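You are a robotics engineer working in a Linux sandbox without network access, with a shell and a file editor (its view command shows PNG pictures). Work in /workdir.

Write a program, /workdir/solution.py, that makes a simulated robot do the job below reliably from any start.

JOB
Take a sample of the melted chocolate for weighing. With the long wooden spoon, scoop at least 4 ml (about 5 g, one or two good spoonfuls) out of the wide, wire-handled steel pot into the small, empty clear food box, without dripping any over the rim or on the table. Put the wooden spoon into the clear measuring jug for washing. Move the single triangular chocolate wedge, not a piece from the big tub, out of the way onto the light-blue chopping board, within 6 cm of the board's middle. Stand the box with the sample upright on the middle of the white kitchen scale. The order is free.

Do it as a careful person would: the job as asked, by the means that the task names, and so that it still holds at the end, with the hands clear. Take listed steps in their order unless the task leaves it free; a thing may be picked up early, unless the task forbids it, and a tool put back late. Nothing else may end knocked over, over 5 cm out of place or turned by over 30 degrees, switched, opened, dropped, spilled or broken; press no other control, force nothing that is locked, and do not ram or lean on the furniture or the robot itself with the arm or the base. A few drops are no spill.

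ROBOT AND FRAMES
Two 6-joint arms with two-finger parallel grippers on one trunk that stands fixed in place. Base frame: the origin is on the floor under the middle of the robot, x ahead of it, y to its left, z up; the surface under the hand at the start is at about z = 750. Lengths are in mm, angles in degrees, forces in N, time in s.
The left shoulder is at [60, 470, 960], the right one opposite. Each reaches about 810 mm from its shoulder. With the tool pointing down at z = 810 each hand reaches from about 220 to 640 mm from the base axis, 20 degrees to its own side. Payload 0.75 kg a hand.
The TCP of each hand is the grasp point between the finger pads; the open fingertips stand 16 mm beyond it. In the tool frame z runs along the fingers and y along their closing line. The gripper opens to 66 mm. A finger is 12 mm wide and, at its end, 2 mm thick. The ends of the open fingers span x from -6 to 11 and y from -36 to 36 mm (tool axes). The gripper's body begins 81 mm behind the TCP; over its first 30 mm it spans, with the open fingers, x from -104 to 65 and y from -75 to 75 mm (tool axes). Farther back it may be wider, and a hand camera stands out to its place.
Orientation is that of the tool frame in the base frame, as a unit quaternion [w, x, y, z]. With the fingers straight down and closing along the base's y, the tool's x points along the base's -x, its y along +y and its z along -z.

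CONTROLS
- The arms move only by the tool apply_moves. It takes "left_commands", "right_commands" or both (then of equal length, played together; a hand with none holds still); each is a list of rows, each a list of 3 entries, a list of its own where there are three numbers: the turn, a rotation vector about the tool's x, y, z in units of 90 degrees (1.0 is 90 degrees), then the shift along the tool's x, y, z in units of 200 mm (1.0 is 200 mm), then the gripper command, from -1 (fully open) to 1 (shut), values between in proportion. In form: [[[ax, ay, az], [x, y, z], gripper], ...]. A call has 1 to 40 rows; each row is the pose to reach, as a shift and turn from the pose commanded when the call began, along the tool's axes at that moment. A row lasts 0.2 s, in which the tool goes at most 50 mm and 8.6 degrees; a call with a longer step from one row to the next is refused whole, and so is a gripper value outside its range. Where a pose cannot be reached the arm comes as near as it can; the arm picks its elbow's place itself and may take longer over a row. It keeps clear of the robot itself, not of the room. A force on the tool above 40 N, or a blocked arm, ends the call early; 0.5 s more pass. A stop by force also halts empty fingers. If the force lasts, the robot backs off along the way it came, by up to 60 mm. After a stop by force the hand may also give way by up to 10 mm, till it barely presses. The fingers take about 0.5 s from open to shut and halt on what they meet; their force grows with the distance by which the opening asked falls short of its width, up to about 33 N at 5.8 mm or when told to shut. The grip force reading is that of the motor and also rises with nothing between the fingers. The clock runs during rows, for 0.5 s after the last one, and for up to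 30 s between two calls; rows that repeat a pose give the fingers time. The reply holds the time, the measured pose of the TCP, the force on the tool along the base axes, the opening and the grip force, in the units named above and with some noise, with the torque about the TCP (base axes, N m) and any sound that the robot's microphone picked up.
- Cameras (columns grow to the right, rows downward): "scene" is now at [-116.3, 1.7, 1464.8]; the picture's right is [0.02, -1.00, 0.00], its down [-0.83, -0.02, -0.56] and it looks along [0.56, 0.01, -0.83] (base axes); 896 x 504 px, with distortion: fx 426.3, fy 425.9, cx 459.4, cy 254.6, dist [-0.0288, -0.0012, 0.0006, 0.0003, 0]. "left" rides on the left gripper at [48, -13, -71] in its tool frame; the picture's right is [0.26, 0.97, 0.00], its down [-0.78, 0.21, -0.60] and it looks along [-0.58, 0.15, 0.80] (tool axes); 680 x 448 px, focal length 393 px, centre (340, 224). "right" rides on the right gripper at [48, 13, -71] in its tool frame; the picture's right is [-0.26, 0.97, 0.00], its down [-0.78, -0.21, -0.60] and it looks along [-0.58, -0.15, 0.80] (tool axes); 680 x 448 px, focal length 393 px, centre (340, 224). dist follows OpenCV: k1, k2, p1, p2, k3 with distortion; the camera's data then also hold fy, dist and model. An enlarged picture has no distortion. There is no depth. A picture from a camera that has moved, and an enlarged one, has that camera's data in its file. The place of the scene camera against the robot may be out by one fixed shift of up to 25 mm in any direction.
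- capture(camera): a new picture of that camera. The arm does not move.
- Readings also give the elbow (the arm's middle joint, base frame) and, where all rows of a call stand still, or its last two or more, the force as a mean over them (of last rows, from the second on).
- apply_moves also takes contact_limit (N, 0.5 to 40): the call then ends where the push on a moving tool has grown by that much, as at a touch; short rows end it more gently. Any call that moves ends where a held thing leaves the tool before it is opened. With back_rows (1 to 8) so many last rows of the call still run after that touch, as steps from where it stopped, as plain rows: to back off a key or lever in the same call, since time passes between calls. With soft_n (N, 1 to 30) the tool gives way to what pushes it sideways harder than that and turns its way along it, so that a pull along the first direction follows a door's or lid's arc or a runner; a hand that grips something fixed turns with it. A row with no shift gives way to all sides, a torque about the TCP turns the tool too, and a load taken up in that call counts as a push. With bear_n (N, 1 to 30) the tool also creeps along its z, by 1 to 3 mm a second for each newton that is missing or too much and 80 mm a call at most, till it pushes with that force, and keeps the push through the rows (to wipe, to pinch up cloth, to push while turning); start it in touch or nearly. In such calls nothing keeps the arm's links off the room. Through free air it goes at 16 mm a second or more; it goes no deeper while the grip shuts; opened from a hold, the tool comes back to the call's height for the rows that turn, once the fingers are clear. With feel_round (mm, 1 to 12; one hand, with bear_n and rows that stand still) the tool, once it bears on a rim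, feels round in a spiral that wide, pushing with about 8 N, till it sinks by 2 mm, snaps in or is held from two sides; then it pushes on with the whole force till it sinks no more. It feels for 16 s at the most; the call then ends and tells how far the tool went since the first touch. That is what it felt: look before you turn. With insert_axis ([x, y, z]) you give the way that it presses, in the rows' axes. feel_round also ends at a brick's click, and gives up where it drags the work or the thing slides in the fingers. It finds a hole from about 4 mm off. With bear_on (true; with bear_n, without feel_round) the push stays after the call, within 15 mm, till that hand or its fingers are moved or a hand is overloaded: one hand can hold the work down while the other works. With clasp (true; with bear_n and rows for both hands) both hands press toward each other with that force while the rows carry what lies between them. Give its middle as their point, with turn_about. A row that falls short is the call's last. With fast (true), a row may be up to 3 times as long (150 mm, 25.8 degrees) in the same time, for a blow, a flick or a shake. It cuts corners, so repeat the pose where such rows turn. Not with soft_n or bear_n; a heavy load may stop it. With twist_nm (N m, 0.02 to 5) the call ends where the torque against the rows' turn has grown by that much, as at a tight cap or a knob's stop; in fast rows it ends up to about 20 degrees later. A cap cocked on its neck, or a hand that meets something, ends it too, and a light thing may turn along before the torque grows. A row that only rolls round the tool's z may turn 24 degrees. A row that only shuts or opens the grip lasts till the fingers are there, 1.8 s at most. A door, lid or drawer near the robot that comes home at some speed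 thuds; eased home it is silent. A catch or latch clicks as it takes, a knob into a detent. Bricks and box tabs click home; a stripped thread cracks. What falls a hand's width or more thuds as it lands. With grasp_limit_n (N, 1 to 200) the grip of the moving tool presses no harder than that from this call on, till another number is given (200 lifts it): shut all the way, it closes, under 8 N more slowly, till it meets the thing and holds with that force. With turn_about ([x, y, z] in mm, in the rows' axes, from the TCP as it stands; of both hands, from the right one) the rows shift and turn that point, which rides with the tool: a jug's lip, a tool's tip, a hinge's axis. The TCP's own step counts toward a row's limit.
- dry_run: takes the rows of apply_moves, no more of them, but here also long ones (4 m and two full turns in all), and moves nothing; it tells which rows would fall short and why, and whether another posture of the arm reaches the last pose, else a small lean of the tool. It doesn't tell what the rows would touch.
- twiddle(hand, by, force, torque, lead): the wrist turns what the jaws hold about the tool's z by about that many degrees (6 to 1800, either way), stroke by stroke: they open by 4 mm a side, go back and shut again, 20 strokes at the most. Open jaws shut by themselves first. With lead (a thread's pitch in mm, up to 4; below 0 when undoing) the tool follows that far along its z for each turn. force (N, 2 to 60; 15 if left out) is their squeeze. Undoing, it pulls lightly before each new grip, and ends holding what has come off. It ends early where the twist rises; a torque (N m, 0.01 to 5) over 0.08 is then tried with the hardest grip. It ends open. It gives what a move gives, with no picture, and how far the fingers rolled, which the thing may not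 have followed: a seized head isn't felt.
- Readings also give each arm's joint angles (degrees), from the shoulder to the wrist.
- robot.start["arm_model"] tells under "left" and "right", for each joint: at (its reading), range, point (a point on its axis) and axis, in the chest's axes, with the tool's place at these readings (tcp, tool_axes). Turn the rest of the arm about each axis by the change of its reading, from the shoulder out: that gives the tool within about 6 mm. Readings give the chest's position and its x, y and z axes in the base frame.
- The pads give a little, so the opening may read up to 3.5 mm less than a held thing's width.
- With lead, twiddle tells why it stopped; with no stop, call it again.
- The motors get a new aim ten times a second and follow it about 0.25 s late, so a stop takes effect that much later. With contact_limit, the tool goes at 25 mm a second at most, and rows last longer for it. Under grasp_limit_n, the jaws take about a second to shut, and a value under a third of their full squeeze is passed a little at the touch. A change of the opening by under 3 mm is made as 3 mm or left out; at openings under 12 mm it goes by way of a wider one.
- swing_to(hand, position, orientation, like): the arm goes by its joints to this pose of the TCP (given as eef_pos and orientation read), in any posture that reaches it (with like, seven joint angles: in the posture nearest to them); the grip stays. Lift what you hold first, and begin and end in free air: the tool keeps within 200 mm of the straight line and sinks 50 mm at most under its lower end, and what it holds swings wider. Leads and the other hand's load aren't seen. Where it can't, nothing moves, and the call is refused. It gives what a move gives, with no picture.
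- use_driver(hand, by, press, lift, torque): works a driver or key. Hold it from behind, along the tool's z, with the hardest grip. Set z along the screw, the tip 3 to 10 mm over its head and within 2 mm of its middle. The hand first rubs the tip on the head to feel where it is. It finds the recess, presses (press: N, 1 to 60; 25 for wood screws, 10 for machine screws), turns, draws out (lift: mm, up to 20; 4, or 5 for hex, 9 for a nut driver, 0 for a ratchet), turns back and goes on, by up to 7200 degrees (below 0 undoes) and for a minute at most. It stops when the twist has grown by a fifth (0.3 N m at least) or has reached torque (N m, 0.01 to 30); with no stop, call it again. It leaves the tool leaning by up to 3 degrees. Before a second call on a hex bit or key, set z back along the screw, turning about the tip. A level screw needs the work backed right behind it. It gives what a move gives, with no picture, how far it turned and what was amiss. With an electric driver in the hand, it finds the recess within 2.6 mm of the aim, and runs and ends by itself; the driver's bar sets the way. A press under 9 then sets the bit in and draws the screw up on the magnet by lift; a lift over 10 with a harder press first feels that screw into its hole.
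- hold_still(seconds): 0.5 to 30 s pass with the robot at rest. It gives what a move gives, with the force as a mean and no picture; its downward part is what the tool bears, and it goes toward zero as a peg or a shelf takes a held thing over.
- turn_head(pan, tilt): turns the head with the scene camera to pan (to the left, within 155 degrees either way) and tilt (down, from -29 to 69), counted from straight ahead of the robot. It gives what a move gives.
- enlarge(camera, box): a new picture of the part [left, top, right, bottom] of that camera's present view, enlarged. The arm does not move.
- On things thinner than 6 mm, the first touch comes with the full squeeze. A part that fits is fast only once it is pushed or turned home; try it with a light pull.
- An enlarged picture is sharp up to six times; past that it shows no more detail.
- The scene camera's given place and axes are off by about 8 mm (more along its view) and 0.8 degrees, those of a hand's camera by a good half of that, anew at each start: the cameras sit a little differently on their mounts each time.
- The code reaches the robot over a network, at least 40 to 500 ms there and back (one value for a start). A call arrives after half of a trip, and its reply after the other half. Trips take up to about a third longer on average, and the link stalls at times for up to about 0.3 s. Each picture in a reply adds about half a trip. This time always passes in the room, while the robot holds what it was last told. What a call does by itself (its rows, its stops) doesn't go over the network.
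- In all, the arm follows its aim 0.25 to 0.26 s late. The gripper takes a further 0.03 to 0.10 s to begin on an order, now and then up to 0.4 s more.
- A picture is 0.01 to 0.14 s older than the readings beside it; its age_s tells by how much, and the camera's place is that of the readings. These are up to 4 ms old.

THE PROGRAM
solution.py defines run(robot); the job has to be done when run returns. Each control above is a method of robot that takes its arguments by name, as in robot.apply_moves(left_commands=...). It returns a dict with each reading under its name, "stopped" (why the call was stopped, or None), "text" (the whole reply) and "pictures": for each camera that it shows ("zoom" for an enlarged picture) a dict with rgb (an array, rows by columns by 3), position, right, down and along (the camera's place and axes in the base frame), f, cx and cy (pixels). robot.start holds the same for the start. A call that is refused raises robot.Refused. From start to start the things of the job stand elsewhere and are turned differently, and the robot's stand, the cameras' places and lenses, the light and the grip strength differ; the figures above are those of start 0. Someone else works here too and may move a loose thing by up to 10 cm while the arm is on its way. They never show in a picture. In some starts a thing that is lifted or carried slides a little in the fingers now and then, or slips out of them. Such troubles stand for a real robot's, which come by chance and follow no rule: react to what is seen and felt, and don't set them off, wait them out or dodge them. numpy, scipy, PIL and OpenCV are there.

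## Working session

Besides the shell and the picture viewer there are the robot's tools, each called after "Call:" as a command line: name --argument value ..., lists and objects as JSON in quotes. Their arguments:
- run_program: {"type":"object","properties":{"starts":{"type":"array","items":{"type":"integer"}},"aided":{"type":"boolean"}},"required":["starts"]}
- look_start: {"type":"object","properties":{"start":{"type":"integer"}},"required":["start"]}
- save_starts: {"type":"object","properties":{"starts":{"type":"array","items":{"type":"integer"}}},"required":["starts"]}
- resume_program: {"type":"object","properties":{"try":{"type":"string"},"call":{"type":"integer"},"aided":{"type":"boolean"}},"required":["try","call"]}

Start 0 reads:
time_s: 0.0
left_eef_pos: [261.7, 125.7, 1081.4]
left_orientation: [-0.003, 0.001, 1.0, 0.005]
left_force: [0.7, -0.4, 0.9]
left_wrist_torque: [0.06, 0.04, 0.01]
left_gripper_width: 66.0
left_finger_force: 0.0
left_joint angles: [59.7, 8.5, 0.0, 75.2, 0.0, 97.0, 59.6]
left_elbow: [111.9, 381.1, 1247.9]
right_eef_pos: [276.1, -88.9, 1081.0]
right_orientation: [-0.003, -0.001, 1.0, -0.005]
right_force: [-0.1, 0.3, 0.1]
right_wrist_torque: [0.02, 0.01, 0.0]
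right_gripper_width: 66.0
right_finger_force: 0.1
right_joint angles: [60.4, 17.1, 0.0, 63.0, 0.1, 100.6, 60.3]
right_elbow: [132.0, -344.0, 1229.0]
chest position: [0.2, -0.1, 960.0]
chest axes: [[1.0, -0.0002, 0.0], [0.0002, 1.0, 0.0], [0.0, 0.0, 1.0]]
head pan, tilt: [1.1, 56.1]
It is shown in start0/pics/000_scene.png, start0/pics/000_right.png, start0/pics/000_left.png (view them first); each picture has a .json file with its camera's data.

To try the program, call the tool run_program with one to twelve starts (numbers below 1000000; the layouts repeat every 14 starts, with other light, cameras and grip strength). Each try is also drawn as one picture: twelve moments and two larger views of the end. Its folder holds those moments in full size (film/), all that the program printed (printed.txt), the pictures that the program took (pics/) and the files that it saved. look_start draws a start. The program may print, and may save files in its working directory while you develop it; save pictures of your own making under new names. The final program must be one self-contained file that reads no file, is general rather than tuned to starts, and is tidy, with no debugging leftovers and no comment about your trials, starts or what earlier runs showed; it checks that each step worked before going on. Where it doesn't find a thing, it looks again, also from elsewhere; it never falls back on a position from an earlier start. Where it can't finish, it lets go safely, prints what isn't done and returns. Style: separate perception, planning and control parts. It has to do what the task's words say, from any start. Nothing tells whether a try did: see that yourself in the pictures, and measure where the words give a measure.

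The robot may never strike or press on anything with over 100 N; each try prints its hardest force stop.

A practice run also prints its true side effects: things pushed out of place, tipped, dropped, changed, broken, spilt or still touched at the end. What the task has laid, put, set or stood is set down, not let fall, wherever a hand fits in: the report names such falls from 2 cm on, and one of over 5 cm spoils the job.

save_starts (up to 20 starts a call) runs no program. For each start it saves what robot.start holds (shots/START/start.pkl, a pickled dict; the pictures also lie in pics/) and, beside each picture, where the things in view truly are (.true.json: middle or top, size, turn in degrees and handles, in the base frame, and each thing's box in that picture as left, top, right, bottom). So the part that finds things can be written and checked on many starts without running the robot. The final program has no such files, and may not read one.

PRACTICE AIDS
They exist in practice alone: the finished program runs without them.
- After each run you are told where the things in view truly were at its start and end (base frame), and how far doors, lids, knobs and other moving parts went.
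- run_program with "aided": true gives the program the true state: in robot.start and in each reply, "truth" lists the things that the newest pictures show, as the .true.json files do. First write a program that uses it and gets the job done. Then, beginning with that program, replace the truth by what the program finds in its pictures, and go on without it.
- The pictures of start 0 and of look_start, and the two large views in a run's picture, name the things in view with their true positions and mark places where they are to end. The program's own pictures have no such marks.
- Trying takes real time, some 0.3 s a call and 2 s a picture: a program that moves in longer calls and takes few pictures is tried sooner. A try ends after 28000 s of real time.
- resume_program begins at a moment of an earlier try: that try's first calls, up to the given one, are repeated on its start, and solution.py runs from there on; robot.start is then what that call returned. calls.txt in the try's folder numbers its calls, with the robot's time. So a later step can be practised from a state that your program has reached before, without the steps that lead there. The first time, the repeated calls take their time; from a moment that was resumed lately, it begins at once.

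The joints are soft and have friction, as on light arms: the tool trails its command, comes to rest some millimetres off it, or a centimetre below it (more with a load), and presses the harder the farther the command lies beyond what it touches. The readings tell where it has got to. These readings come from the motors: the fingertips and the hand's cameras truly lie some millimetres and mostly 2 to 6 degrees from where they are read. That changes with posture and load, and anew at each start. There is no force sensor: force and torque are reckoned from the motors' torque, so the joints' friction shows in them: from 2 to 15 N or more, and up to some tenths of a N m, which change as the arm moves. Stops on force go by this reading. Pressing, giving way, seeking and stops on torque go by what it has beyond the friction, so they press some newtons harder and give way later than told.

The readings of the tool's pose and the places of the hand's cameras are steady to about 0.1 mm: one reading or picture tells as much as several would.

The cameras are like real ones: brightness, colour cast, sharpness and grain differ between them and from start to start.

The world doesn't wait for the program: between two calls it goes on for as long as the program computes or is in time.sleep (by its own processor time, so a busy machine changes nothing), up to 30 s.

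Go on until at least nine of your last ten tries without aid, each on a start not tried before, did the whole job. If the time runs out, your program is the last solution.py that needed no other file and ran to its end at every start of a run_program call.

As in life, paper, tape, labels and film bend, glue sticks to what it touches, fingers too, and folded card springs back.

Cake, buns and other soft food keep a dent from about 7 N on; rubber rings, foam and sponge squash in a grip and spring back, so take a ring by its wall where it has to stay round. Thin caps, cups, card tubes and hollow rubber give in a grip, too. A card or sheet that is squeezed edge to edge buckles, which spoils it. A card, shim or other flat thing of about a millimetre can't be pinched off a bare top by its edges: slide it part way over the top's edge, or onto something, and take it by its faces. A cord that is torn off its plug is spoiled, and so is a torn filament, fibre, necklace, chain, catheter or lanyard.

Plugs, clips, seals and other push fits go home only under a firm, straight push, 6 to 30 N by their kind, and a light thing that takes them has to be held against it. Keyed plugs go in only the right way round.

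```bash
cd /workdir; ls -laR . | head -50; cat start0/pics/*.json; nproc; free -g; python3 -c "import cv2, scipy, numpy; print(cv2.__version__, scipy.__version__, numpy.__version__)"; python3 --version; pip list 2>/dev/null
```

```text
.:
total 16
drwxr-xr-x  4 agent agent 4096 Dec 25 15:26 .
drwxr-xr-x 22 root  root  4096 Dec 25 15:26 ..
drwxr-xr-x  2 agent agent 4096 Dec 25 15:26 pics
drwxr-xr-x  3 agent agent 4096 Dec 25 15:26 start0

./pics:
total 8
drwxr-xr-x 2 agent agent 4096 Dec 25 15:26 .
drwxr-xr-x 4 agent agent 4096 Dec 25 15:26 ..

./start0:
total 12
drwxr-xr-x 3 agent agent 4096 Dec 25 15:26 .
drwxr-xr-x 4 agent agent 4096 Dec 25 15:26 ..
drwxr-xr-x 2 agent agent 4096 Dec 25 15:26 pics

./start0/pics:
total 1416
drwxr-xr-x 2 agent agent   4096 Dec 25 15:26 .
drwxr-xr-x 3 agent agent   4096 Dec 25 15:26 ..
-rw-r--r-- 1 agent agent    196 Jan  1  1970 000_left.json
-rw-r--r-- 1 agent agent 400127 Jan  1  1970 000_left.png
-rw-r--r-- 1 agent agent    197 Jan  1  1970 000_right.json
-rw-r--r-- 1 agent agent 379634 Jan  1  1970 000_right.png
-rw-r--r-- 1 agent agent    272 Jan  1  1970 000_scene.json
-rw-r--r-- 1 agent agent 643874 Jan  1  1970 000_scene.png
{"position": [214.1, 111.9, 1152.6], "right": [-0.2563, 0.9666, 0.0109], "down": [0.7781, 0.1996, 0.5955], "along": [0.5734, 0.1611, -0.8033], "f": 393.0, "cx": 340.0, "cy": 224.0, "age_s": 0.026}{"position": [229.2, -75.7, 1151.8], "right": [0.2523, 0.9676, -0.0118], "down": [0.7797, -0.1962, 0.5946], "along": [0.573, -0.1592, -0.8039], "f": 393.0, "cx": 340.0, "cy": 224.0, "age_s": 0.054}{"position": [-116.3, 1.7, 1464.8], "right": [0.0187, -0.9998, 0.0], "down": [-0.8299, -0.0155, -0.5577], "along": [0.5576, 0.0104, -0.83], "f": 426.3, "cx": 459.4, "cy": 254.6, "fy": 425.9, "dist": [-0.0288, -0.0012, 0.0006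, 0.0003, 0], "model": "radial", "age_s": 0.046}2
               total        used        free      shared  buff/cache   available
Mem:               3           0           3           0           0           3
Swap:              0           0           0
4.12.0 1.16.1 2.3.5
Python 3.13.15
```

View /workdir/start0/pics/000_scene.png

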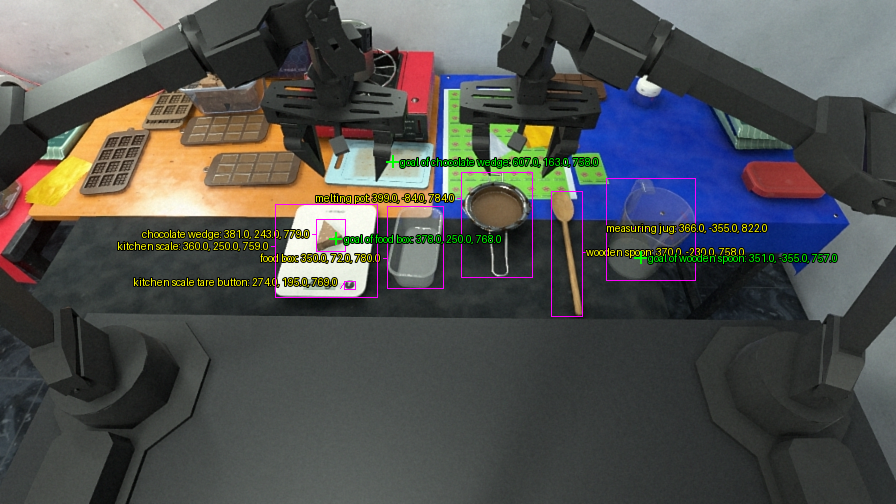

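View /workdir/start0/pics/000_right.png

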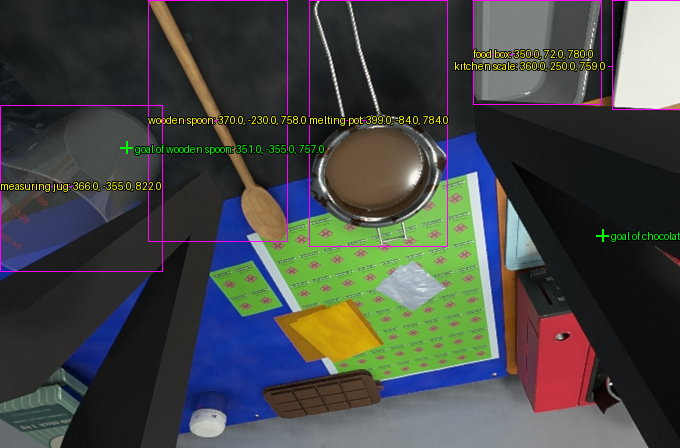

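View /workdir/start0/pics/000_left.png

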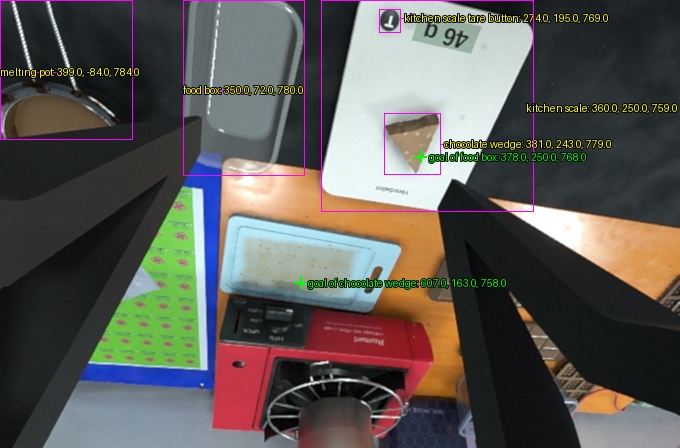

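Call:
save_starts --starts '[0,1,2,3,4,5,6,7,8,9,10,11,12,13,14,15,16,17,18,19]'

```text
shots/0: start.pkl, pics/000_scene.true.json, pics/000_right.true.json, pics/000_left.true.json
shots/1: start.pkl, pics/000_scene.true.json, pics/000_right.true.json, pics/000_left.true.json
shots/2: start.pkl, pics/000_scene.true.json, pics/000_right.true.json, pics/000_left.true.json
shots/3: start.pkl, pics/000_scene.true.json, pics/000_right.true.json, pics/000_left.true.json
shots/4: start.pkl, pics/000_scene.true.json, pics/000_right.true.json, pics/000_left.true.json
shots/5: start.pkl, pics/000_scene.true.json, pics/000_right.true.json, pics/000_left.true.json
shots/6: start.pkl, pics/000_scene.true.json, pics/000_right.true.json, pics/000_left.true.json
shots/7: start.pkl, pics/000_scene.true.json, pics/000_right.true.json, pics/000_left.true.json
shots/8: start.pkl, pics/000_scene.true.json, pics/000_right.true.json, pics/000_left.true.json
shots/9: start.pkl, pics/000_scene.true.json, pics/000_right.true.json, pics/000_left.true.json
shots/10: start.pkl, pics/000_scene.true.json, pics/000_right.true.json, pics/000_left.true.json
shots/11: start.pkl, pics/000_scene.true.json, pics/000_right.true.json, pics/000_left.true.json
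shots/12: start.pkl, pics/000_scene.true.json, pics/000_right.true.json, pics/000_left.true.json
shots/13: start.pkl, pics/000_scene.true.json, pics/000_right.true.json, pics/000_left.true.json
shots/14: start.pkl, pics/000_scene.true.json, pics/000_right.true.json, pics/000_left.true.json
shots/15: start.pkl, pics/000_scene.true.json, pics/000_right.true.json, pics/000_left.true.json
shots/16: start.pkl, pics/000_scene.true.json, pics/000_right.true.json, pics/000_left.true.json
shots/17: start.pkl, pics/000_scene.true.json, pics/000_right.true.json, pics/000_left.true.json
shots/18: start.pkl, pics/000_scene.true.json, pics/000_right.true.json, pics/000_left.true.json
shots/19: start.pkl, pics/000_scene.true.json, pics/000_right.true.json, pics/000_left.true.json
```

```bash
cd /workdir; ls shots/0 shots/0/pics; cat shots/0/pics/000_scene.true.json; echo; python3 -c "
import pickle
d=pickle.load(open('shots/0/start.pkl','rb'))
for k,v in d.items():
    if k=='pictures':
        for c,p in v.items(): print(c,{a:(b if a!='rgb' else b.shape) for a,b in p.items()})
    else: print(k,':',v)
"
```

```text
shots/0:
pics
start.pkl

shots/0/pics:
000_left.json
000_left.png
000_left.true.json
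000_right.json
000_right.png
000_right.true.json
000_scene.json
000_scene.png
000_scene.true.json
{"time_s": 0.0, "things": [{"name": "wooden spoon", "centre": [370.0, -230.0, 758.0], "size": [299.0, 48.0, 16.0], "yaw": 0.0, "tilt": 0, "foot_top_z": [750.0, 766.0], "handles": [[310.0, -230.0, 756.0]], "box": [551, 191, 582, 316]}, {"name": "melting pot", "centre": [399.0, -84.0, 784.0], "size": [131.0, 268.0, 69.0], "yaw": -91.0, "tilt": 0, "foot_top_z": [750.0, 819.0], "box": [461, 172, 532, 277]}, {"name": "food box", "centre": [350.0, 72.0, 780.0], "size": [162.0, 90.0, 61.0], "yaw": 175.0, "tilt": 0, "foot_top_z": [750.0, 811.0], "box": [387, 206, 443, 288]}, {"name": "measuring jug", "centre": [366.0, -355.0, 822.0], "size": [173.0, 120.0, 145.0], "yaw": 0.0, "tilt": 0, "foot_top_z": [750.0, 895.0], "handles": [[446.0, -355.0, 830.0]], "box": [606, 178, 695, 280]}, {"name": "chocolate wedge", "centre": [381.0, 243.0, 779.0], "size": [53.0, 68.0, 23.0], "yaw": -90.0, "tilt": 0, "foot_top_z": [768.0, 791.0], "box": [316, 219, 345, 251]}, {"name": "chopping board", "top": [607.0, 163.0, 758.0], "size": [180.0, 120.0], "yaw": -93.0}, {"name": "kitchen scale pan", "top": [378.0, 250.0, 768.0], "size": [146.0, 140.0], "yaw": -90.0}, {"name": "kitchen scale tare button", "centre": [274.0, 195.0, 769.0], "handles": [[274.0, 195.0, 771.0]], "moves": "slides", "axis": [0.0, 0.0, -1.0], "now": -0.0, "shut_open": [0.0, 2.0], "box": [344, 281, 355, 289]}, {"name": "kitchen scale", "centre": [360.0, 250.0, 759.0], "size": [170.0, 220.0, 18.0], "yaw": -90.0, "tilt": 0, "foot_top_z": [750.0, 768.0], "box": [275, 204, 377, 297]}]}
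stopped : None
text : time_s: 0.0
left_eef_pos: [261.7, 125.7, 1081.4]
left_orientation: [-0.003, 0.001, 1.0, 0.005]
left_force: [0.7, -0.4, 0.9]
left_wrist_torque: [0.06, 0.04, 0.01]
left_gripper_width: 66.0
left_finger_force: 0.0
left_joint angles: [59.7, 8.5, 0.0, 75.2, 0.0, 97.0, 59.6]
left_elbow: [111.9, 381.1, 1247.9]
right_eef_pos: [276.1, -88.9, 1081.0]
right_orientation: [-0.003, -0.001, 1.0, -0.005]
right_force: [-0.1, 0.3, 0.1]
right_wrist_torque: [0.02, 0.01, 0.0]
right_gripper_width: 66.0
right_finger_force: 0.1
right_joint angles: [60.4, 17.1, 0.0, 63.0, 0.1, 100.6, 60.3]
right_elbow: [132.0, -344.0, 1229.0]
chest position: [0.2, -0.1, 960.0]
chest axes: [[1.0, -0.0002, 0.0], [0.0002, 1.0, 0.0], [0.0, 0.0, 1.0]]
head pan, tilt: [1.1, 56.1]
time_s : 0.0
left_eef_pos : [261.7, 125.7, 1081.4]
left_orientation : [-0.003, 0.001, 1.0, 0.005]
left_force : [0.7, -0.4, 0.9]
left_wrist_torque : [0.06, 0.04, 0.01]
left_gripper_width : 66.0
left_finger_force : 0.0
left_joint angles : [59.7, 8.5, 0.0, 75.2, 0.0, 97.0, 59.6]
left_elbow : [111.9, 381.1, 1247.9]
right_eef_pos : [276.1, -88.9, 1081.0]
right_orientation : [-0.003, -0.001, 1.0, -0.005]
right_force : [-0.1, 0.3, 0.1]
right_wrist_torque : [0.02, 0.01, 0.0]
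right_gripper_width : 66.0
right_finger_force : 0.1
right_joint angles : [60.4, 17.1, 0.0, 63.0, 0.1, 100.6, 60.3]
right_elbow : [132.0, -344.0, 1229.0]
chest position : [0.2, -0.1, 960.0]
chest axes : [[1.0, -0.0002, 0.0], [0.0002, 1.0, 0.0], [0.0, 0.0, 1.0]]
head pan, tilt : [1.1, 56.1]
scene {'position': array([-116.3,    1.7, 1464.8]), 'right': array([ 0.0187, -0.9998,  0.    ]), 'down': array([-0.8299, -0.0155, -0.5577]), 'along': array([ 0.5576,  0.0104, -0.83  ]), 'f': 426.3, 'cx': 459.4, 'cy': 254.6, 'fy': 425.9, 'dist': array([-0.0288, -0.0012,  0.0006,  0.0003,  0.    ]), 'model': 'radial', 'age_s': 0.046, 'rgb': (504, 896, 3)}
right {'position': array([ 229.2,  -75.7, 1151.8]), 'right': array([ 0.2523,  0.9676, -0.0118]), 'down': array([ 0.7797, -0.1962,  0.5946]), 'along': array([ 0.573 , -0.1592, -0.8039]), 'f': 393.0, 'cx': 340.0, 'cy': 224.0, 'age_s': 0.054, 'rgb': (448, 680, 3)}
left {'position': array([ 214.1,  111.9, 1152.6]), 'right': array([-0.2563,  0.9666,  0.0109]), 'down': array([0.7781, 0.1996, 0.5955]), 'along': array([ 0.5734,  0.1611, -0.8033]), 'f': 393.0, 'cx': 340.0, 'cy': 224.0, 'age_s': 0.026, 'rgb': (448, 680, 3)}
arm_model : {'left': {'at': [59.66, 8.51, 0.0, 75.17, -0.01, 97.02, 59.57], 'range': [[-175.0, 175.0], [-104.0, 70.0], [0.0, 0.0], [2.0, 178.0], [-175.0, 175.0], [-105.0, 126.0], [-175.0, 175.0]], 'point': [[60.0, 470.0, -48.0], [60.0, 470.0, 0.0], [60.0, 470.0, 0.0], [112.2, 380.8, 287.9], [212.6, 209.3, 309.9], [262.8, 123.5, 320.9], [262.2, 124.6, 216.2]], 'axis': [[0.0, 0.0, -1.0], [0.8631, 0.5051, 0.0], [0.0, 0.0, 0.0], [0.8631, 0.5051, 0.0], [-0.502, 0.8578, -0.11], [0.8631, 0.5051, 0.0002], [0.006, -0.0106, 0.9999]], 'slides': [False, False, False, False, False, False, False], 'tcp': [261.7, 125.6, 121.2], 'tool_axes': [[-1.0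, 0.0008, 0.0052], [0.0009, 0.9999, 0.0106], [-0.0052, 0.0106, -0.9999]]}, 'right': {'at': [60.44, 17.12, 0.0, 62.97, 0.07, 100.62, 60.27], 'range': [[-175.0, 175.0], [-104.0, 70.0], [0.0, 0.0], [2.0, 178.0], [-175.0, 175.0], [-105.0, 126.0], [-175.0, 175.0]], 'point': [[60.0, -470.0, -48.1], [60.0, -470.0, 0.0], [60.0, -470.0, 0.0], [131.6, -343.7, 269.2], [228.8, -172.3, 303.6], [277.4, -86.6, 320.8], [276.6, -87.7, 216.1]], 'axis': [[0.0, 0.0, 1.0], [-0.8699, 0.4933, 0.0], [0.0, 0.0, 0.0], [-0.8699, 0.4933, 0.0], [0.4859, 0.8569, 0.1721], [-0.87, 0.4931, 0.0012], [-0.0072, -0.0103, -0.9999]], 'slides': [False, False, False, False, False, False, False], 'tcp': [276.0, -88.7, 121.1], 'tool_axes': [[-1.0, -0.0024, 0.0064], [-0.0024, 0.9999, -0.0103], [-0.0064, -0.0103, -0.9999]]}}
```

```bash
cd /workdir; python3 -c "
import json,pickle
names=['wooden spoon','melting pot','food box','measuring jug','chocolate wedge','chopping board','kitchen scale pan','kitchen scale','kitchen scale tare button']
for n in names:
    print(n)
    for s in range(20):
        t=json.load(open(f'shots/{s}/pics/000_scene.true.json'))['things']
        for x in t:
            if x['name']==n: print('  ',s,x.get('centre',x.get('top')),x.get('size'),x.get('yaw'),x.get('tilt'),x.get('foot_top_z'),x.get('handles'))
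for s in range(20):
    d=pickle.load(open(f'shots/{s}/start.pkl','rb'))
    p=d['pictures']['scene']
    print(s,d['left_eef_pos'],d['right_eef_pos'],d['chest position'],d['head pan, tilt'],p['position'],p['f'],p['cx'],p['cy'],p['dist'], d['pictures']['left']['f'], d['pictures']['left'].get('dist'))
"
python3 -c "
from PIL import Image
for k in range(2):
    im=Image.new('RGB',(896*2,300*4))
    for i in range(7):
        s=k*7+i
        a=Image.open(f'/workdir/shots/{s}/pics/000_scene.png').crop((0,50,896,350))
        im.paste(a,((i%2)*896,(i//2)*300))
    im.save(f'/workdir/pics/m{k}.png')
"
```

```text
wooden spoon
   0 [370.0, -230.0, 758.0] [299.0, 48.0, 16.0] 0.0 0 [750.0, 766.0] [[310.0, -230.0, 756.0]]
   1 [420.0, -180.0, 758.0] [299.0, 48.0, 16.0] 0.0 0 [750.0, 766.0] [[360.0, -180.0, 756.0]]
   2 [370.0, -180.0, 758.0] [299.0, 48.0, 16.0] 0.0 0 [750.0, 766.0] [[311.0, -180.0, 756.0]]
   3 [370.0, -230.0, 758.0] [299.0, 48.0, 16.0] 0.0 0 [750.0, 766.0] [[310.0, -230.0, 756.0]]
   4 [370.0, -180.0, 758.0] [299.0, 48.0, 16.0] 0.0 0 [750.0, 766.0] [[311.0, -180.0, 756.0]]
   5 [431.0, -148.0, 758.0] [299.0, 48.0, 16.0] 0.0 0 [750.0, 766.0] [[372.0, -147.0, 756.0]]
   6 [258.0, -163.0, 758.0] [299.0, 48.0, 16.0] -98.0 0 [750.0, 766.0] [[267.0, -104.0, 756.0]]
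   7 [292.0, -181.0, 758.0] [299.0, 48.0, 16.0] -88.0 0 [750.0, 766.0] [[291.0, -122.0, 756.0]]
   8 [420.0, -180.0, 758.0] [299.0, 48.0, 16.0] 0.0 0 [750.0, 766.0] [[360.0, -180.0, 756.0]]
   9 [420.0, -180.0, 758.0] [299.0, 48.0, 16.0] 0.0 0 [750.0, 766.0] [[360.0, -180.0, 756.0]]
   10 [370.0, -180.0, 758.0] [299.0, 48.0, 16.0] 0.0 0 [750.0, 766.0] [[311.0, -180.0, 756.0]]
   11 [370.0, -180.0, 758.0] [299.0, 48.0, 16.0] 0.0 0 [750.0, 766.0] [[311.0, -180.0, 756.0]]
   12 [275.0, -132.0, 758.0] [299.0, 48.0, 16.0] -95.0 0 [750.0, 766.0] [[281.0, -73.0, 756.0]]
   13 [403.0, -165.0, 758.0] [299.0, 48.0, 16.0] 1.0 0 [750.0, 766.0] [[343.0, -165.0, 756.0]]
   14 [370.0, -230.0, 758.0] [299.0, 48.0, 16.0] 0.0 0 [750.0, 766.0] [[310.0, -230.0, 756.0]]
   15 [420.0, -180.0, 758.0] [299.0, 48.0, 16.0] 0.0 0 [750.0, 766.0] [[361.0, -180.0, 756.0]]
   16 [370.0, -180.0, 758.0] [299.0, 48.0, 16.0] 0.0 0 [750.0, 766.0] [[311.0, -180.0, 756.0]]
   17 [370.0, -230.0, 758.0] [299.0, 48.0, 16.0] 0.0 0 [750.0, 766.0] [[311.0, -230.0, 756.0]]
   18 [370.0, -180.0, 758.0] [299.0, 48.0, 16.0] 0.0 0 [750.0, 766.0] [[310.0, -180.0, 756.0]]
   19 [431.0, -148.0, 758.0] [299.0, 48.0, 16.0] 0.0 0 [750.0, 766.0] [[371.0, -147.0, 756.0]]
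melting pot
   0 [399.0, -84.0, 784.0] [131.0, 268.0, 69.0] -91.0 0 [750.0, 819.0] None
   1 [529.0, -50.0, 784.0] [131.0, 268.0, 69.0] 90.0 0 [750.0, 819.0] None
   2 [479.0, -50.0, 784.0] [131.0, 268.0, 69.0] 90.0 0 [750.0, 819.0] None
   3 [432.0, -100.0, 784.0] [131.0, 268.0, 69.0] -86.0 0 [750.0, 819.0] None
   4 [479.0, -50.0, 784.0] [131.0, 268.0, 69.0] 90.0 0 [750.0, 819.0] None
   5 [435.0, -27.0, 784.0] [131.0, 268.0, 69.0] -96.0 0 [750.0, 819.0] None
   6 [479.0, -50.0, 784.0] [131.0, 268.0, 69.0] 90.0 0 [750.0, 819.0] None
   7 [479.0, -50.0, 784.0] [131.0, 268.0, 69.0] 90.0 0 [750.0, 819.0] None
   8 [529.0, -50.0, 784.0] [131.0, 268.0, 69.0] 90.0 0 [750.0, 819.0] None
   9 [469.0, -63.0, 784.0] [131.0, 268.0, 69.0] -90.0 0 [750.0, 819.0] None
   10 [473.0, -38.0, 785.0] [131.0, 268.0, 69.0] -102.0 0 [750.0, 819.0] None
   11 [386.0, -25.0, 784.0] [131.0, 268.0, 69.0] -85.0 0 [750.0, 819.0] None
   12 [479.0, -50.0, 784.0] [131.0, 268.0, 69.0] 90.0 0 [750.0, 819.0] None
   13 [529.0, -50.0, 784.0] [131.0, 268.0, 69.0] 90.0 0 [750.0, 819.0] None
   14 [399.0, -84.0, 784.0] [131.0, 268.0, 69.0] -91.0 0 [750.0, 819.0] None
   15 [529.0, -50.0, 784.0] [131.0, 268.0, 69.0] 90.0 0 [750.0, 819.0] None
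   16 [479.0, -50.0, 784.0] [131.0, 268.0, 69.0] 90.0 0 [750.0, 819.0] None
   17 [432.0, -100.0, 784.0] [131.0, 268.0, 69.0] -86.0 0 [750.0, 819.0] None
   18 [479.0, -50.0, 784.0] [131.0, 268.0, 69.0] 90.0 0 [750.0, 819.0] None
   19 [435.0, -27.0, 784.0] [131.0, 268.0, 69.0] -96.0 0 [750.0, 819.0] None
food box
   0 [350.0, 72.0, 780.0] [162.0, 90.0, 61.0] 175.0 0 [750.0, 811.0] None
   1 [461.0, 125.0, 780.0] [162.0, 90.0, 61.0] -174.0 0 [750.0, 811.0] None
   2 [306.0, 94.0, 780.0] [162.0, 90.0, 61.0] 2.0 0 [750.0, 811.0] None
   3 [335.0, 86.0, 780.0] [162.0, 90.0, 61.0] -173.0 0 [750.0, 811.0] None
   4 [330.0, 105.0, 780.0] [162.0, 90.0, 61.0] 165.0 0 [750.0, 811.0] None
   5 [380.0, 120.0, 780.0] [162.0, 90.0, 61.0] 0.0 0 [750.0, 811.0] None
   6 [390.0, 107.0, 780.0] [162.0, 90.0, 61.0] 176.0 0 [750.0, 811.0] None
   7 [384.0, 112.0, 780.0] [162.0, 90.0, 61.0] 165.0 0 [750.0, 811.0] None
   8 [397.0, 98.0, 780.0] [162.0, 90.0, 61.0] 3.0 0 [750.0, 811.0] None
   9 [335.0, 82.0, 780.0] [162.0, 90.0, 61.0] 2.0 0 [750.0, 811.0] None
   10 [324.0, 119.0, 780.0] [162.0, 90.0, 61.0] 175.0 0 [750.0, 811.0] None
   11 [361.0, 132.0, 780.0] [162.0, 90.0, 61.0] -14.0 0 [750.0, 811.0] None
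   12 [365.0, 130.0, 780.0] [162.0, 90.0, 61.0] 17.0 0 [750.0, 811.0] None
   13 [352.0, 137.0, 780.0] [162.0, 90.0, 61.0] -167.0 0 [750.0, 811.0] None
   14 [350.0, 72.0, 780.0] [162.0, 90.0, 61.0] 175.0 0 [750.0, 811.0] None
   15 [461.0, 125.0, 780.0] [162.0, 90.0, 61.0] -174.0 0 [750.0, 811.0] None
   16 [306.0, 94.0, 780.0] [162.0, 90.0, 61.0] 2.0 0 [750.0, 811.0] None
   17 [335.0, 86.0, 780.0] [162.0, 90.0, 61.0] -173.0 0 [750.0, 811.0] None
   18 [330.0, 105.0, 780.0] [162.0, 90.0, 61.0] 165.0 0 [750.0, 811.0] None
   19 [380.0, 120.0, 780.0] [162.0, 90.0, 61.0] 0.0 0 [750.0, 811.0] None
measuring jug
   0 [366.0, -355.0, 822.0] [173.0, 120.0, 145.0] 0.0 0 [750.0, 895.0] [[446.0, -355.0, 830.0]]
   1 [475.0, -280.0, 822.0] [173.0, 120.0, 145.0] 0.0 0 [750.0, 895.0] [[555.0, -280.0, 830.0]]
   2 [425.0, -280.0, 822.0] [173.0, 120.0, 145.0] 0.0 0 [750.0, 895.0] [[505.0, -280.0, 830.0]]
   3 [455.0, -349.0, 822.0] [173.0, 120.0, 145.0] 0.0 0 [750.0, 895.0] [[535.0, -348.0, 830.0]]
   4 [425.0, -280.0, 822.0] [173.0, 120.0, 145.0] 0.0 0 [750.0, 895.0] [[505.0, -280.0, 830.0]]
   5 [416.0, -288.0, 822.0] [173.0, 120.0, 145.0] -177.0 0 [750.0, 895.0] [[336.0, -293.0, 830.0]]
   6 [425.0, -280.0, 822.0] [173.0, 120.0, 145.0] 0.0 0 [750.0, 895.0] [[505.0, -280.0, 830.0]]
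   7 [425.0, -280.0, 822.0] [173.0, 120.0, 145.0] 0.0 0 [750.0, 895.0] [[505.0, -280.0, 830.0]]
   8 [415.0, -290.0, 822.0] [173.0, 120.0, 145.0] 172.0 0 [750.0, 895.0] [[336.0, -279.0, 830.0]]
   9 [475.0, -280.0, 822.0] [173.0, 120.0, 145.0] 0.0 0 [750.0, 895.0] [[555.0, -280.0, 830.0]]
   10 [457.0, -293.0, 822.0] [173.0, 120.0, 145.0] -5.0 0 [750.0, 895.0] [[537.0, -300.0, 830.0]]
   11 [349.0, -295.0, 822.0] [173.0, 120.0, 145.0] 9.0 0 [750.0, 895.0] [[429.0, -281.0, 830.0]]
   12 [420.0, -241.0, 822.0] [173.0, 120.0, 145.0] -89.0 0 [750.0, 895.0] [[421.0, -321.0, 830.0]]
   13 [475.0, -280.0, 822.0] [173.0, 120.0, 145.0] 0.0 0 [750.0, 895.0] [[555.0, -280.0, 830.0]]
   14 [366.0, -355.0, 822.0] [173.0, 120.0, 145.0] 0.0 0 [750.0, 895.0] [[446.0, -355.0, 830.0]]
   15 [475.0, -280.0, 822.0] [173.0, 120.0, 145.0] 0.0 0 [750.0, 895.0] [[555.0, -280.0, 830.0]]
   16 [425.0, -280.0, 822.0] [173.0, 120.0, 145.0] 0.0 0 [750.0, 895.0] [[505.0, -280.0, 830.0]]
   17 [455.0, -349.0, 822.0] [173.0, 120.0, 145.0] 0.0 0 [750.0, 895.0] [[535.0, -348.0, 830.0]]
   18 [425.0, -280.0, 822.0] [173.0, 120.0, 145.0] 0.0 0 [750.0, 895.0] [[505.0, -280.0, 830.0]]
   19 [416.0, -288.0, 822.0] [173.0, 120.0, 145.0] -177.0 0 [750.0, 895.0] [[336.0, -293.0, 830.0]]
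chocolate wedge
   0 [381.0, 243.0, 779.0] [53.0, 68.0, 23.0] -90.0 0 [768.0, 791.0] None
   1 [431.0, 293.0, 779.0] [53.0, 68.0, 23.0] -90.0 0 [768.0, 791.0] None
   2 [381.0, 293.0, 779.0] [53.0, 68.0, 23.0] -90.0 0 [768.0, 791.0] None
   3 [381.0, 243.0, 779.0] [53.0, 68.0, 23.0] -90.0 0 [768.0, 791.0] None
   4 [381.0, 293.0, 779.0] [53.0, 68.0, 23.0] -90.0 0 [768.0, 791.0] None
   5 [381.0, 293.0, 779.0] [53.0, 68.0, 23.0] -90.0 0 [768.0, 791.0] None
   6 [381.0, 293.0, 779.0] [53.0, 68.0, 23.0] -90.0 0 [768.0, 791.0] None
   7 [381.0, 293.0, 779.0] [53.0, 68.0, 23.0] -90.0 0 [768.0, 791.0] None
   8 [431.0, 293.0, 779.0] [53.0, 68.0, 23.0] -90.0 0 [768.0, 791.0] None
   9 [431.0, 293.0, 779.0] [53.0, 68.0, 23.0] -90.0 0 [768.0, 791.0] None
   10 [381.0, 293.0, 779.0] [53.0, 68.0, 23.0] -90.0 0 [768.0, 791.0] None
   11 [381.0, 293.0, 779.0] [53.0, 68.0, 23.0] -90.0 0 [768.0, 791.0] None
   12 [381.0, 293.0, 779.0] [53.0, 68.0, 23.0] -90.0 0 [768.0, 791.0] None
   13 [431.0, 293.0, 779.0] [53.0, 68.0, 23.0] -90.0 0 [768.0, 791.0] None
   14 [381.0, 243.0, 779.0] [53.0, 68.0, 23.0] -90.0 0 [768.0, 791.0] None
   15 [431.0, 293.0, 779.0] [53.0, 68.0, 23.0] -90.0 0 [768.0, 791.0] None
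   16 [381.0, 293.0, 779.0] [53.0, 68.0, 23.0] -90.0 0 [768.0, 791.0] None
   17 [381.0, 243.0, 779.0] [53.0, 68.0, 23.0] -90.0 0 [768.0, 791.0] None
   18 [381.0, 293.0, 779.0] [53.0, 68.0, 23.0] -90.0 0 [768.0, 791.0] None
   19 [381.0, 293.0, 779.0] [53.0, 68.0, 23.0] -90.0 0 [768.0, 791.0] None
chopping board
   0 [607.0, 163.0, 758.0] [180.0, 120.0] -93.0 None None None
   1 [657.0, 213.0, 758.0] [180.0, 120.0] -93.0 None None None
   2 [607.0, 213.0, 758.0] [180.0, 120.0] -93.0 None None None
   3 [607.0, 163.0, 758.0] [180.0, 120.0] -93.0 None None None
   4 [607.0, 213.0, 758.0] [180.0, 120.0] -93.0 None None None
   5 [607.0, 213.0, 758.0] [180.0, 120.0] -93.0 None None None
   6 [607.0, 213.0, 758.0] [180.0, 120.0] -93.0 None None None
   6 [608.0, 225.0, 754.0] [236.0, 146.0, 8.0] -93.0 0 [750.0, 758.0] None
   7 [607.0, 213.0, 758.0] [180.0, 120.0] -93.0 None None None
   7 [608.0, 225.0, 754.0] [236.0, 146.0, 8.0] -93.0 0 [750.0, 758.0] None
   8 [657.0, 213.0, 758.0] [180.0, 120.0] -93.0 None None None
   9 [657.0, 213.0, 758.0] [180.0, 120.0] -93.0 None None None
   10 [607.0, 213.0, 758.0] [180.0, 120.0] -93.0 None None None
   11 [607.0, 213.0, 758.0] [180.0, 120.0] -93.0 None None None
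   11 [608.0, 225.0, 754.0] [236.0, 146.0, 8.0] -93.0 0 [750.0, 758.0] None
   12 [607.0, 213.0, 758.0] [180.0, 120.0] -93.0 None None None
   13 [657.0, 213.0, 758.0] [180.0, 120.0] -93.0 None None None
   14 [607.0, 163.0, 758.0] [180.0, 120.0] -93.0 None None None
   14 [608.0, 175.0, 754.0] [236.0, 146.0, 8.0] -93.0 0 [750.0, 758.0] None
   15 [657.0, 213.0, 758.0] [180.0, 120.0] -93.0 None None None
   16 [607.0, 213.0, 758.0] [180.0, 120.0] -93.0 None None None
   17 [607.0, 163.0, 758.0] [180.0, 120.0] -93.0 None None None
   18 [607.0, 213.0, 758.0] [180.0, 120.0] -93.0 None None None
   18 [608.0, 225.0, 754.0] [236.0, 146.0, 8.0] -93.0 0 [750.0, 758.0] None
   19 [607.0, 213.0, 758.0] [180.0, 120.0] -93.0 None None None
kitchen scale pan
   0 [378.0, 250.0, 768.0] [146.0, 140.0] -90.0 None None None
   1 [428.0, 300.0, 768.0] [146.0, 140.0] -90.0 None None None
   2 [378.0, 300.0, 768.0] [146.0, 140.0] -90.0 None None None
   3 [378.0, 250.0, 768.0] [146.0, 140.0] -90.0 None None None
   4 [378.0, 300.0, 768.0] [146.0, 140.0] -90.0 None None None
   5 [378.0, 300.0, 768.0] [146.0, 140.0] -90.0 None None None
   6 [378.0, 300.0, 768.0] [146.0, 140.0] -90.0 None None None
   7 [378.0, 300.0, 768.0] [146.0, 140.0] -90.0 None None None
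   8 [428.0, 300.0, 768.0] [146.0, 140.0] -90.0 None None None
   9 [428.0, 300.0, 768.0] [146.0, 140.0] -90.0 None None None
   10 [378.0, 300.0, 768.0] [146.0, 140.0] -90.0 None None None
   11 [378.0, 300.0, 768.0] [146.0, 140.0] -90.0 None None None
   12 [378.0, 300.0, 768.0] [146.0, 140.0] -90.0 None None None
   13 [428.0, 300.0, 768.0] [146.0, 140.0] -90.0 None None None
   14 [378.0, 250.0, 768.0] [146.0, 140.0] -90.0 None None None
   15 [428.0, 300.0, 768.0] [146.0, 140.0] -90.0 None None None
   16 [378.0, 300.0, 768.0] [146.0, 140.0] -90.0 None None None
   17 [378.0, 250.0, 768.0] [146.0, 140.0] -90.0 None None None
   18 [378.0, 300.0, 768.0] [146.0, 140.0] -90.0 None None None
   19 [378.0, 300.0, 768.0] [146.0, 140.0] -90.0 None None None
kitchen scale
   0 [360.0, 250.0, 759.0] [170.0, 220.0, 18.0] -90.0 0 [750.0, 768.0] None
   1 [410.0, 300.0, 759.0] [170.0, 220.0, 18.0] -90.0 0 [750.0, 768.0] None
   2 [360.0, 300.0, 759.0] [170.0, 220.0, 18.0] -90.0 0 [750.0, 768.0] None
   3 [360.0, 250.0, 759.0] [170.0, 220.0, 18.0] -90.0 0 [750.0, 768.0] None
   4 [360.0, 300.0, 759.0] [170.0, 220.0, 18.0] -90.0 0 [750.0, 768.0] None
   5 [360.0, 300.0, 759.0] [170.0, 220.0, 18.0] -90.0 0 [750.0, 768.0] None
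   6 [360.0, 300.0, 759.0] [170.0, 220.0, 18.0] -90.0 0 [750.0, 768.0] None
   7 [360.0, 300.0, 759.0] [170.0, 220.0, 18.0] -90.0 0 [750.0, 768.0] None
   8 [410.0, 300.0, 759.0] [170.0, 220.0, 18.0] -90.0 0 [750.0, 768.0] None
   9 [410.0, 300.0, 759.0] [170.0, 220.0, 18.0] -90.0 0 [750.0, 768.0] None
   10 [360.0, 300.0, 759.0] [170.0, 220.0, 18.0] -90.0 0 [750.0, 768.0] None
   11 [360.0, 300.0, 759.0] [170.0, 220.0, 18.0] -90.0 0 [750.0, 768.0] None
   12 [360.0, 300.0, 759.0] [170.0, 220.0, 18.0] -90.0 0 [750.0, 768.0] None
   13 [410.0, 300.0, 759.0] [170.0, 220.0, 18.0] -90.0 0 [750.0, 768.0] None
   14 [360.0, 250.0, 759.0] [170.0, 220.0, 18.0] -90.0 0 [750.0, 768.0] None
   15 [410.0, 300.0, 759.0] [170.0, 220.0, 18.0] -90.0 0 [750.0, 768.0] None
   16 [360.0, 300.0, 759.0] [170.0, 220.0, 18.0] -90.0 0 [750.0, 768.0] None
   17 [360.0, 250.0, 759.0] [170.0, 220.0, 18.0] -90.0 0 [750.0, 768.0] None
   18 [360.0, 300.0, 759.0] [170.0, 220.0, 18.0] -90.0 0 [750.0, 768.0] None
   19 [360.0, 300.0, 759.0] [170.0, 220.0, 18.0] -90.0 0 [750.0, 768.0] None
kitchen scale tare button
   0 [274.0, 195.0, 769.0] None None None None [[274.0, 195.0, 771.0]]
   1 [324.0, 245.0, 769.0] None None None None [[324.0, 245.0, 771.0]]
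   2 [274.0, 245.0, 769.0] None None None None [[274.0, 245.0, 771.0]]
   3 [274.0, 195.0, 769.0] None None None None [[274.0, 195.0, 771.0]]
   4 [274.0, 245.0, 769.0] None None None None [[274.0, 245.0, 771.0]]
   5 [274.0, 245.0, 769.0] None None None None [[274.0, 245.0, 771.0]]
   6 [274.0, 245.0, 769.0] None None None None [[274.0, 245.0, 771.0]]
   7 [274.0, 245.0, 769.0] None None None None [[274.0, 245.0, 771.0]]
   8 [324.0, 245.0, 769.0] None None None None [[324.0, 245.0, 771.0]]
   9 [324.0, 245.0, 769.0] None None None None [[324.0, 245.0, 771.0]]
   10 [274.0, 245.0, 769.0] None None None None [[274.0, 245.0, 771.0]]
   11 [274.0, 245.0, 769.0] None None None None [[274.0, 245.0, 771.0]]
   12 [274.0, 245.0, 769.0] None None None None [[274.0, 245.0, 771.0]]
   13 [324.0, 245.0, 769.0] None None None None [[324.0, 245.0, 771.0]]
   14 [274.0, 195.0, 769.0] None None None None [[274.0, 195.0, 771.0]]
   15 [324.0, 245.0, 769.0] None None None None [[324.0, 245.0, 771.0]]
   16 [274.0, 245.0, 769.0] None None None None [[274.0, 245.0, 771.0]]
   17 [274.0, 195.0, 769.0] None None None None [[274.0, 195.0, 771.0]]
   18 [274.0, 245.0, 769.0] None None None None [[274.0, 245.0, 771.0]]
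   19 [274.0, 245.0, 769.0] None None None None [[274.0, 245.0, 771.0]]
0 [261.7, 125.7, 1081.4] [276.1, -88.9, 1081.0] [0.2, -0.1, 960.0] [1.1, 56.1] [-116.3    1.7 1464.8] 426.3 459.4 254.6 [-0.0288 -0.0012  0.0006  0.0003  0.    ] 393.0 None
1 [260.9, 127.1, 1081.4] [275.5, -89.7, 1080.4] [0.2, -0.0, 960.0] [-12.3, 46.4] [-104.8  -22.3 1481.3] 399.4 459.4 254.6 [-0.0288 -0.0012  0.0006  0.0003  0.    ] 393.0 None
2 [307.7, 176.2, 1127.3] [282.7, -64.7, 1080.6] [-0.0, 0.0, 960.2] [-1.4, 47.8] [-104.2   -2.5 1478.8] 350.1 459.4 254.6 [-0.0288 -0.0012  0.0006  0.0003  0.    ] 393.0 None
3 [269.1, 108.6, 1080.5] [279.7, -76.7, 1080.3] [-0.1, -0.2, 960.0] [-12.2, 52.3] [-112.7  -20.3 1471. ] 381.3 459.4 254.6 [-0.0288 -0.0012  0.0006  0.0003  0.    ] 393.0 None
4 [311.4, 170.0, 1112.6] [276.5, -88.3, 1104.7] [0.1, 0.0, 959.9] [-4.6, 51.7] [-109.9   -7.8 1472.1] 437.5 459.4 254.6 [-0.0288 -0.0012  0.0006  0.0003  0.    ] 393.0 None
5 [312.6, 167.8, 1108.9] [282.7, -65.1, 1080.1] [-0.1, -0.0, 960.1] [-12.5, 45.4] [-103.6  -22.9 1483.2] 374.4 459.4 254.6 [-0.0288 -0.0012  0.0006  0.0003  0.    ] 393.0 None
6 [305.6, 179.6, 1081.8] [278.9, -80.7, 1080.9] [0.0, -0.1, 960.0] [6.4, 46.8] [-103.5   11.5 1480.6] 408.9 459.4 254.6 [-0.0288 -0.0012  0.0006  0.0003  0.    ] 393.0 None
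7 [313.2, 166.7, 1081.1] [277.3, -86.2, 1108.6] [0.0, 0.1, 959.8] [-14.7, 54.3] [-116.6  -23.8 1467.6] 427.1 459.4 254.6 [-0.0288 -0.0012  0.0006  0.0003  0.    ] 393.0 None
8 [305.3, 180.1, 1081.9] [277.9, -82.4, 1080.3] [-0.0, -0.0, 959.9] [11.4, 43.4] [-100.7   21.4 1487.1] 352.6 459.4 254.6 [-0.0288 -0.0012  0.0006  0.0003  0.    ] 393.0 None
9 [302.3, 185.4, 1081.7] [275.8, -90.9, 1080.9] [-0.0, 0.1, 960.0] [-5.3, 56.8] [-117.8   -8.3 1463.7] 363.7 459.4 254.6 [-0.0288 -0.0012  0.0006  0.0003  0.    ] 393.0 None
10 [292.4, 200.7, 1129.8] [285.6, -50.3, 1079.6] [0.2, 0.2, 959.9] [3.7, 51.8] [-109.9    6.2 1471.9] 379.3 459.4 254.6 [-0.0288 -0.0012  0.0006  0.0003  0.    ] 393.0 None
11 [384.7, 305.6, 1081.4] [283.0, -64.5, 1080.2] [0.0, 0.2, 960.2] [9.8, 58.0] [-120.7   15.  1461.9] 369.3 459.4 254.6 [-0.0288 -0.0012  0.0006  0.0003  0.    ] 393.0 None
12 [299.4, 190.2, 1103.4] [285.9, -49.8, 1079.7] [-0.2, -0.1, 960.0] [-5.5, 46.2] [-102.6  -10.  1481.7] 421.9 459.4 254.6 [-0.0288 -0.0012  0.0006  0.0003  0.    ] 393.0 None
13 [340.4, 243.1, 1081.5] [274.8, -92.8, 1080.6] [0.0, 0.1, 960.1] [-16.4, 53.8] [-116.6  -26.6 1468.5] 363.0 459.4 254.6 [-0.0288 -0.0012  0.0006  0.0003  0.    ] 393.0 None
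14 [304.5, 181.8, 1081.2] [277.9, -83.7, 1117.1] [-0.0, 0.2, 960.0] [-4.4, 59.9] [-122.8   -6.5 1459. ] 415.8 459.4 254.6 [-0.0288 -0.0012  0.0006  0.0003  0.    ] 393.0 None
15 [308.9, 173.5, 1081.2] [284.6, -56.9, 1080.5] [-0.0, 0.0, 959.9] [-4.9, 57.4] [-118.7   -7.6 1462.7] 425.8 459.4 254.6 [-0.0288 -0.0012  0.0006  0.0003  0.    ] 393.0 None
16 [304.7, 181.4, 1118.2] [278.5, -80.3, 1080.8] [-0.1, -0.1, 960.0] [-14.9, 45.1] [-104.2  -27.3 1483.7] 360.5 459.4 254.6 [-0.0288 -0.0012  0.0006  0.0003  0.    ] 393.0 None
17 [266.6, 115.3, 1080.7] [276.4, -89.1, 1113.8] [-0.0, -0.1, 960.0] [-13.7, 43.7] [-102.1  -25.6 1486.3] 389.7 459.4 254.6 [-0.0288 -0.0012  0.0006  0.0003  0.    ] 393.0 None
18 [380.7, 274.5, 1081.6] [274.4, -93.4, 1115.3] [-0.1, 0.1, 960.0] [10.1, 53.0] [-113.    16.8 1469.9] 386.9 459.4 254.6 [-0.0288 -0.0012  0.0006  0.0003  0.    ] 393.0 None
19 [296.9, 194.1, 1138.0] [276.8, -87.4, 1080.8] [0.1, -0.1, 960.1] [2.9, 49.1] [-106.1    5.1 1476.5] 427.6 459.4 254.6 [-0.0288 -0.0012  0.0006  0.0003  0.    ] 393.0 None
```

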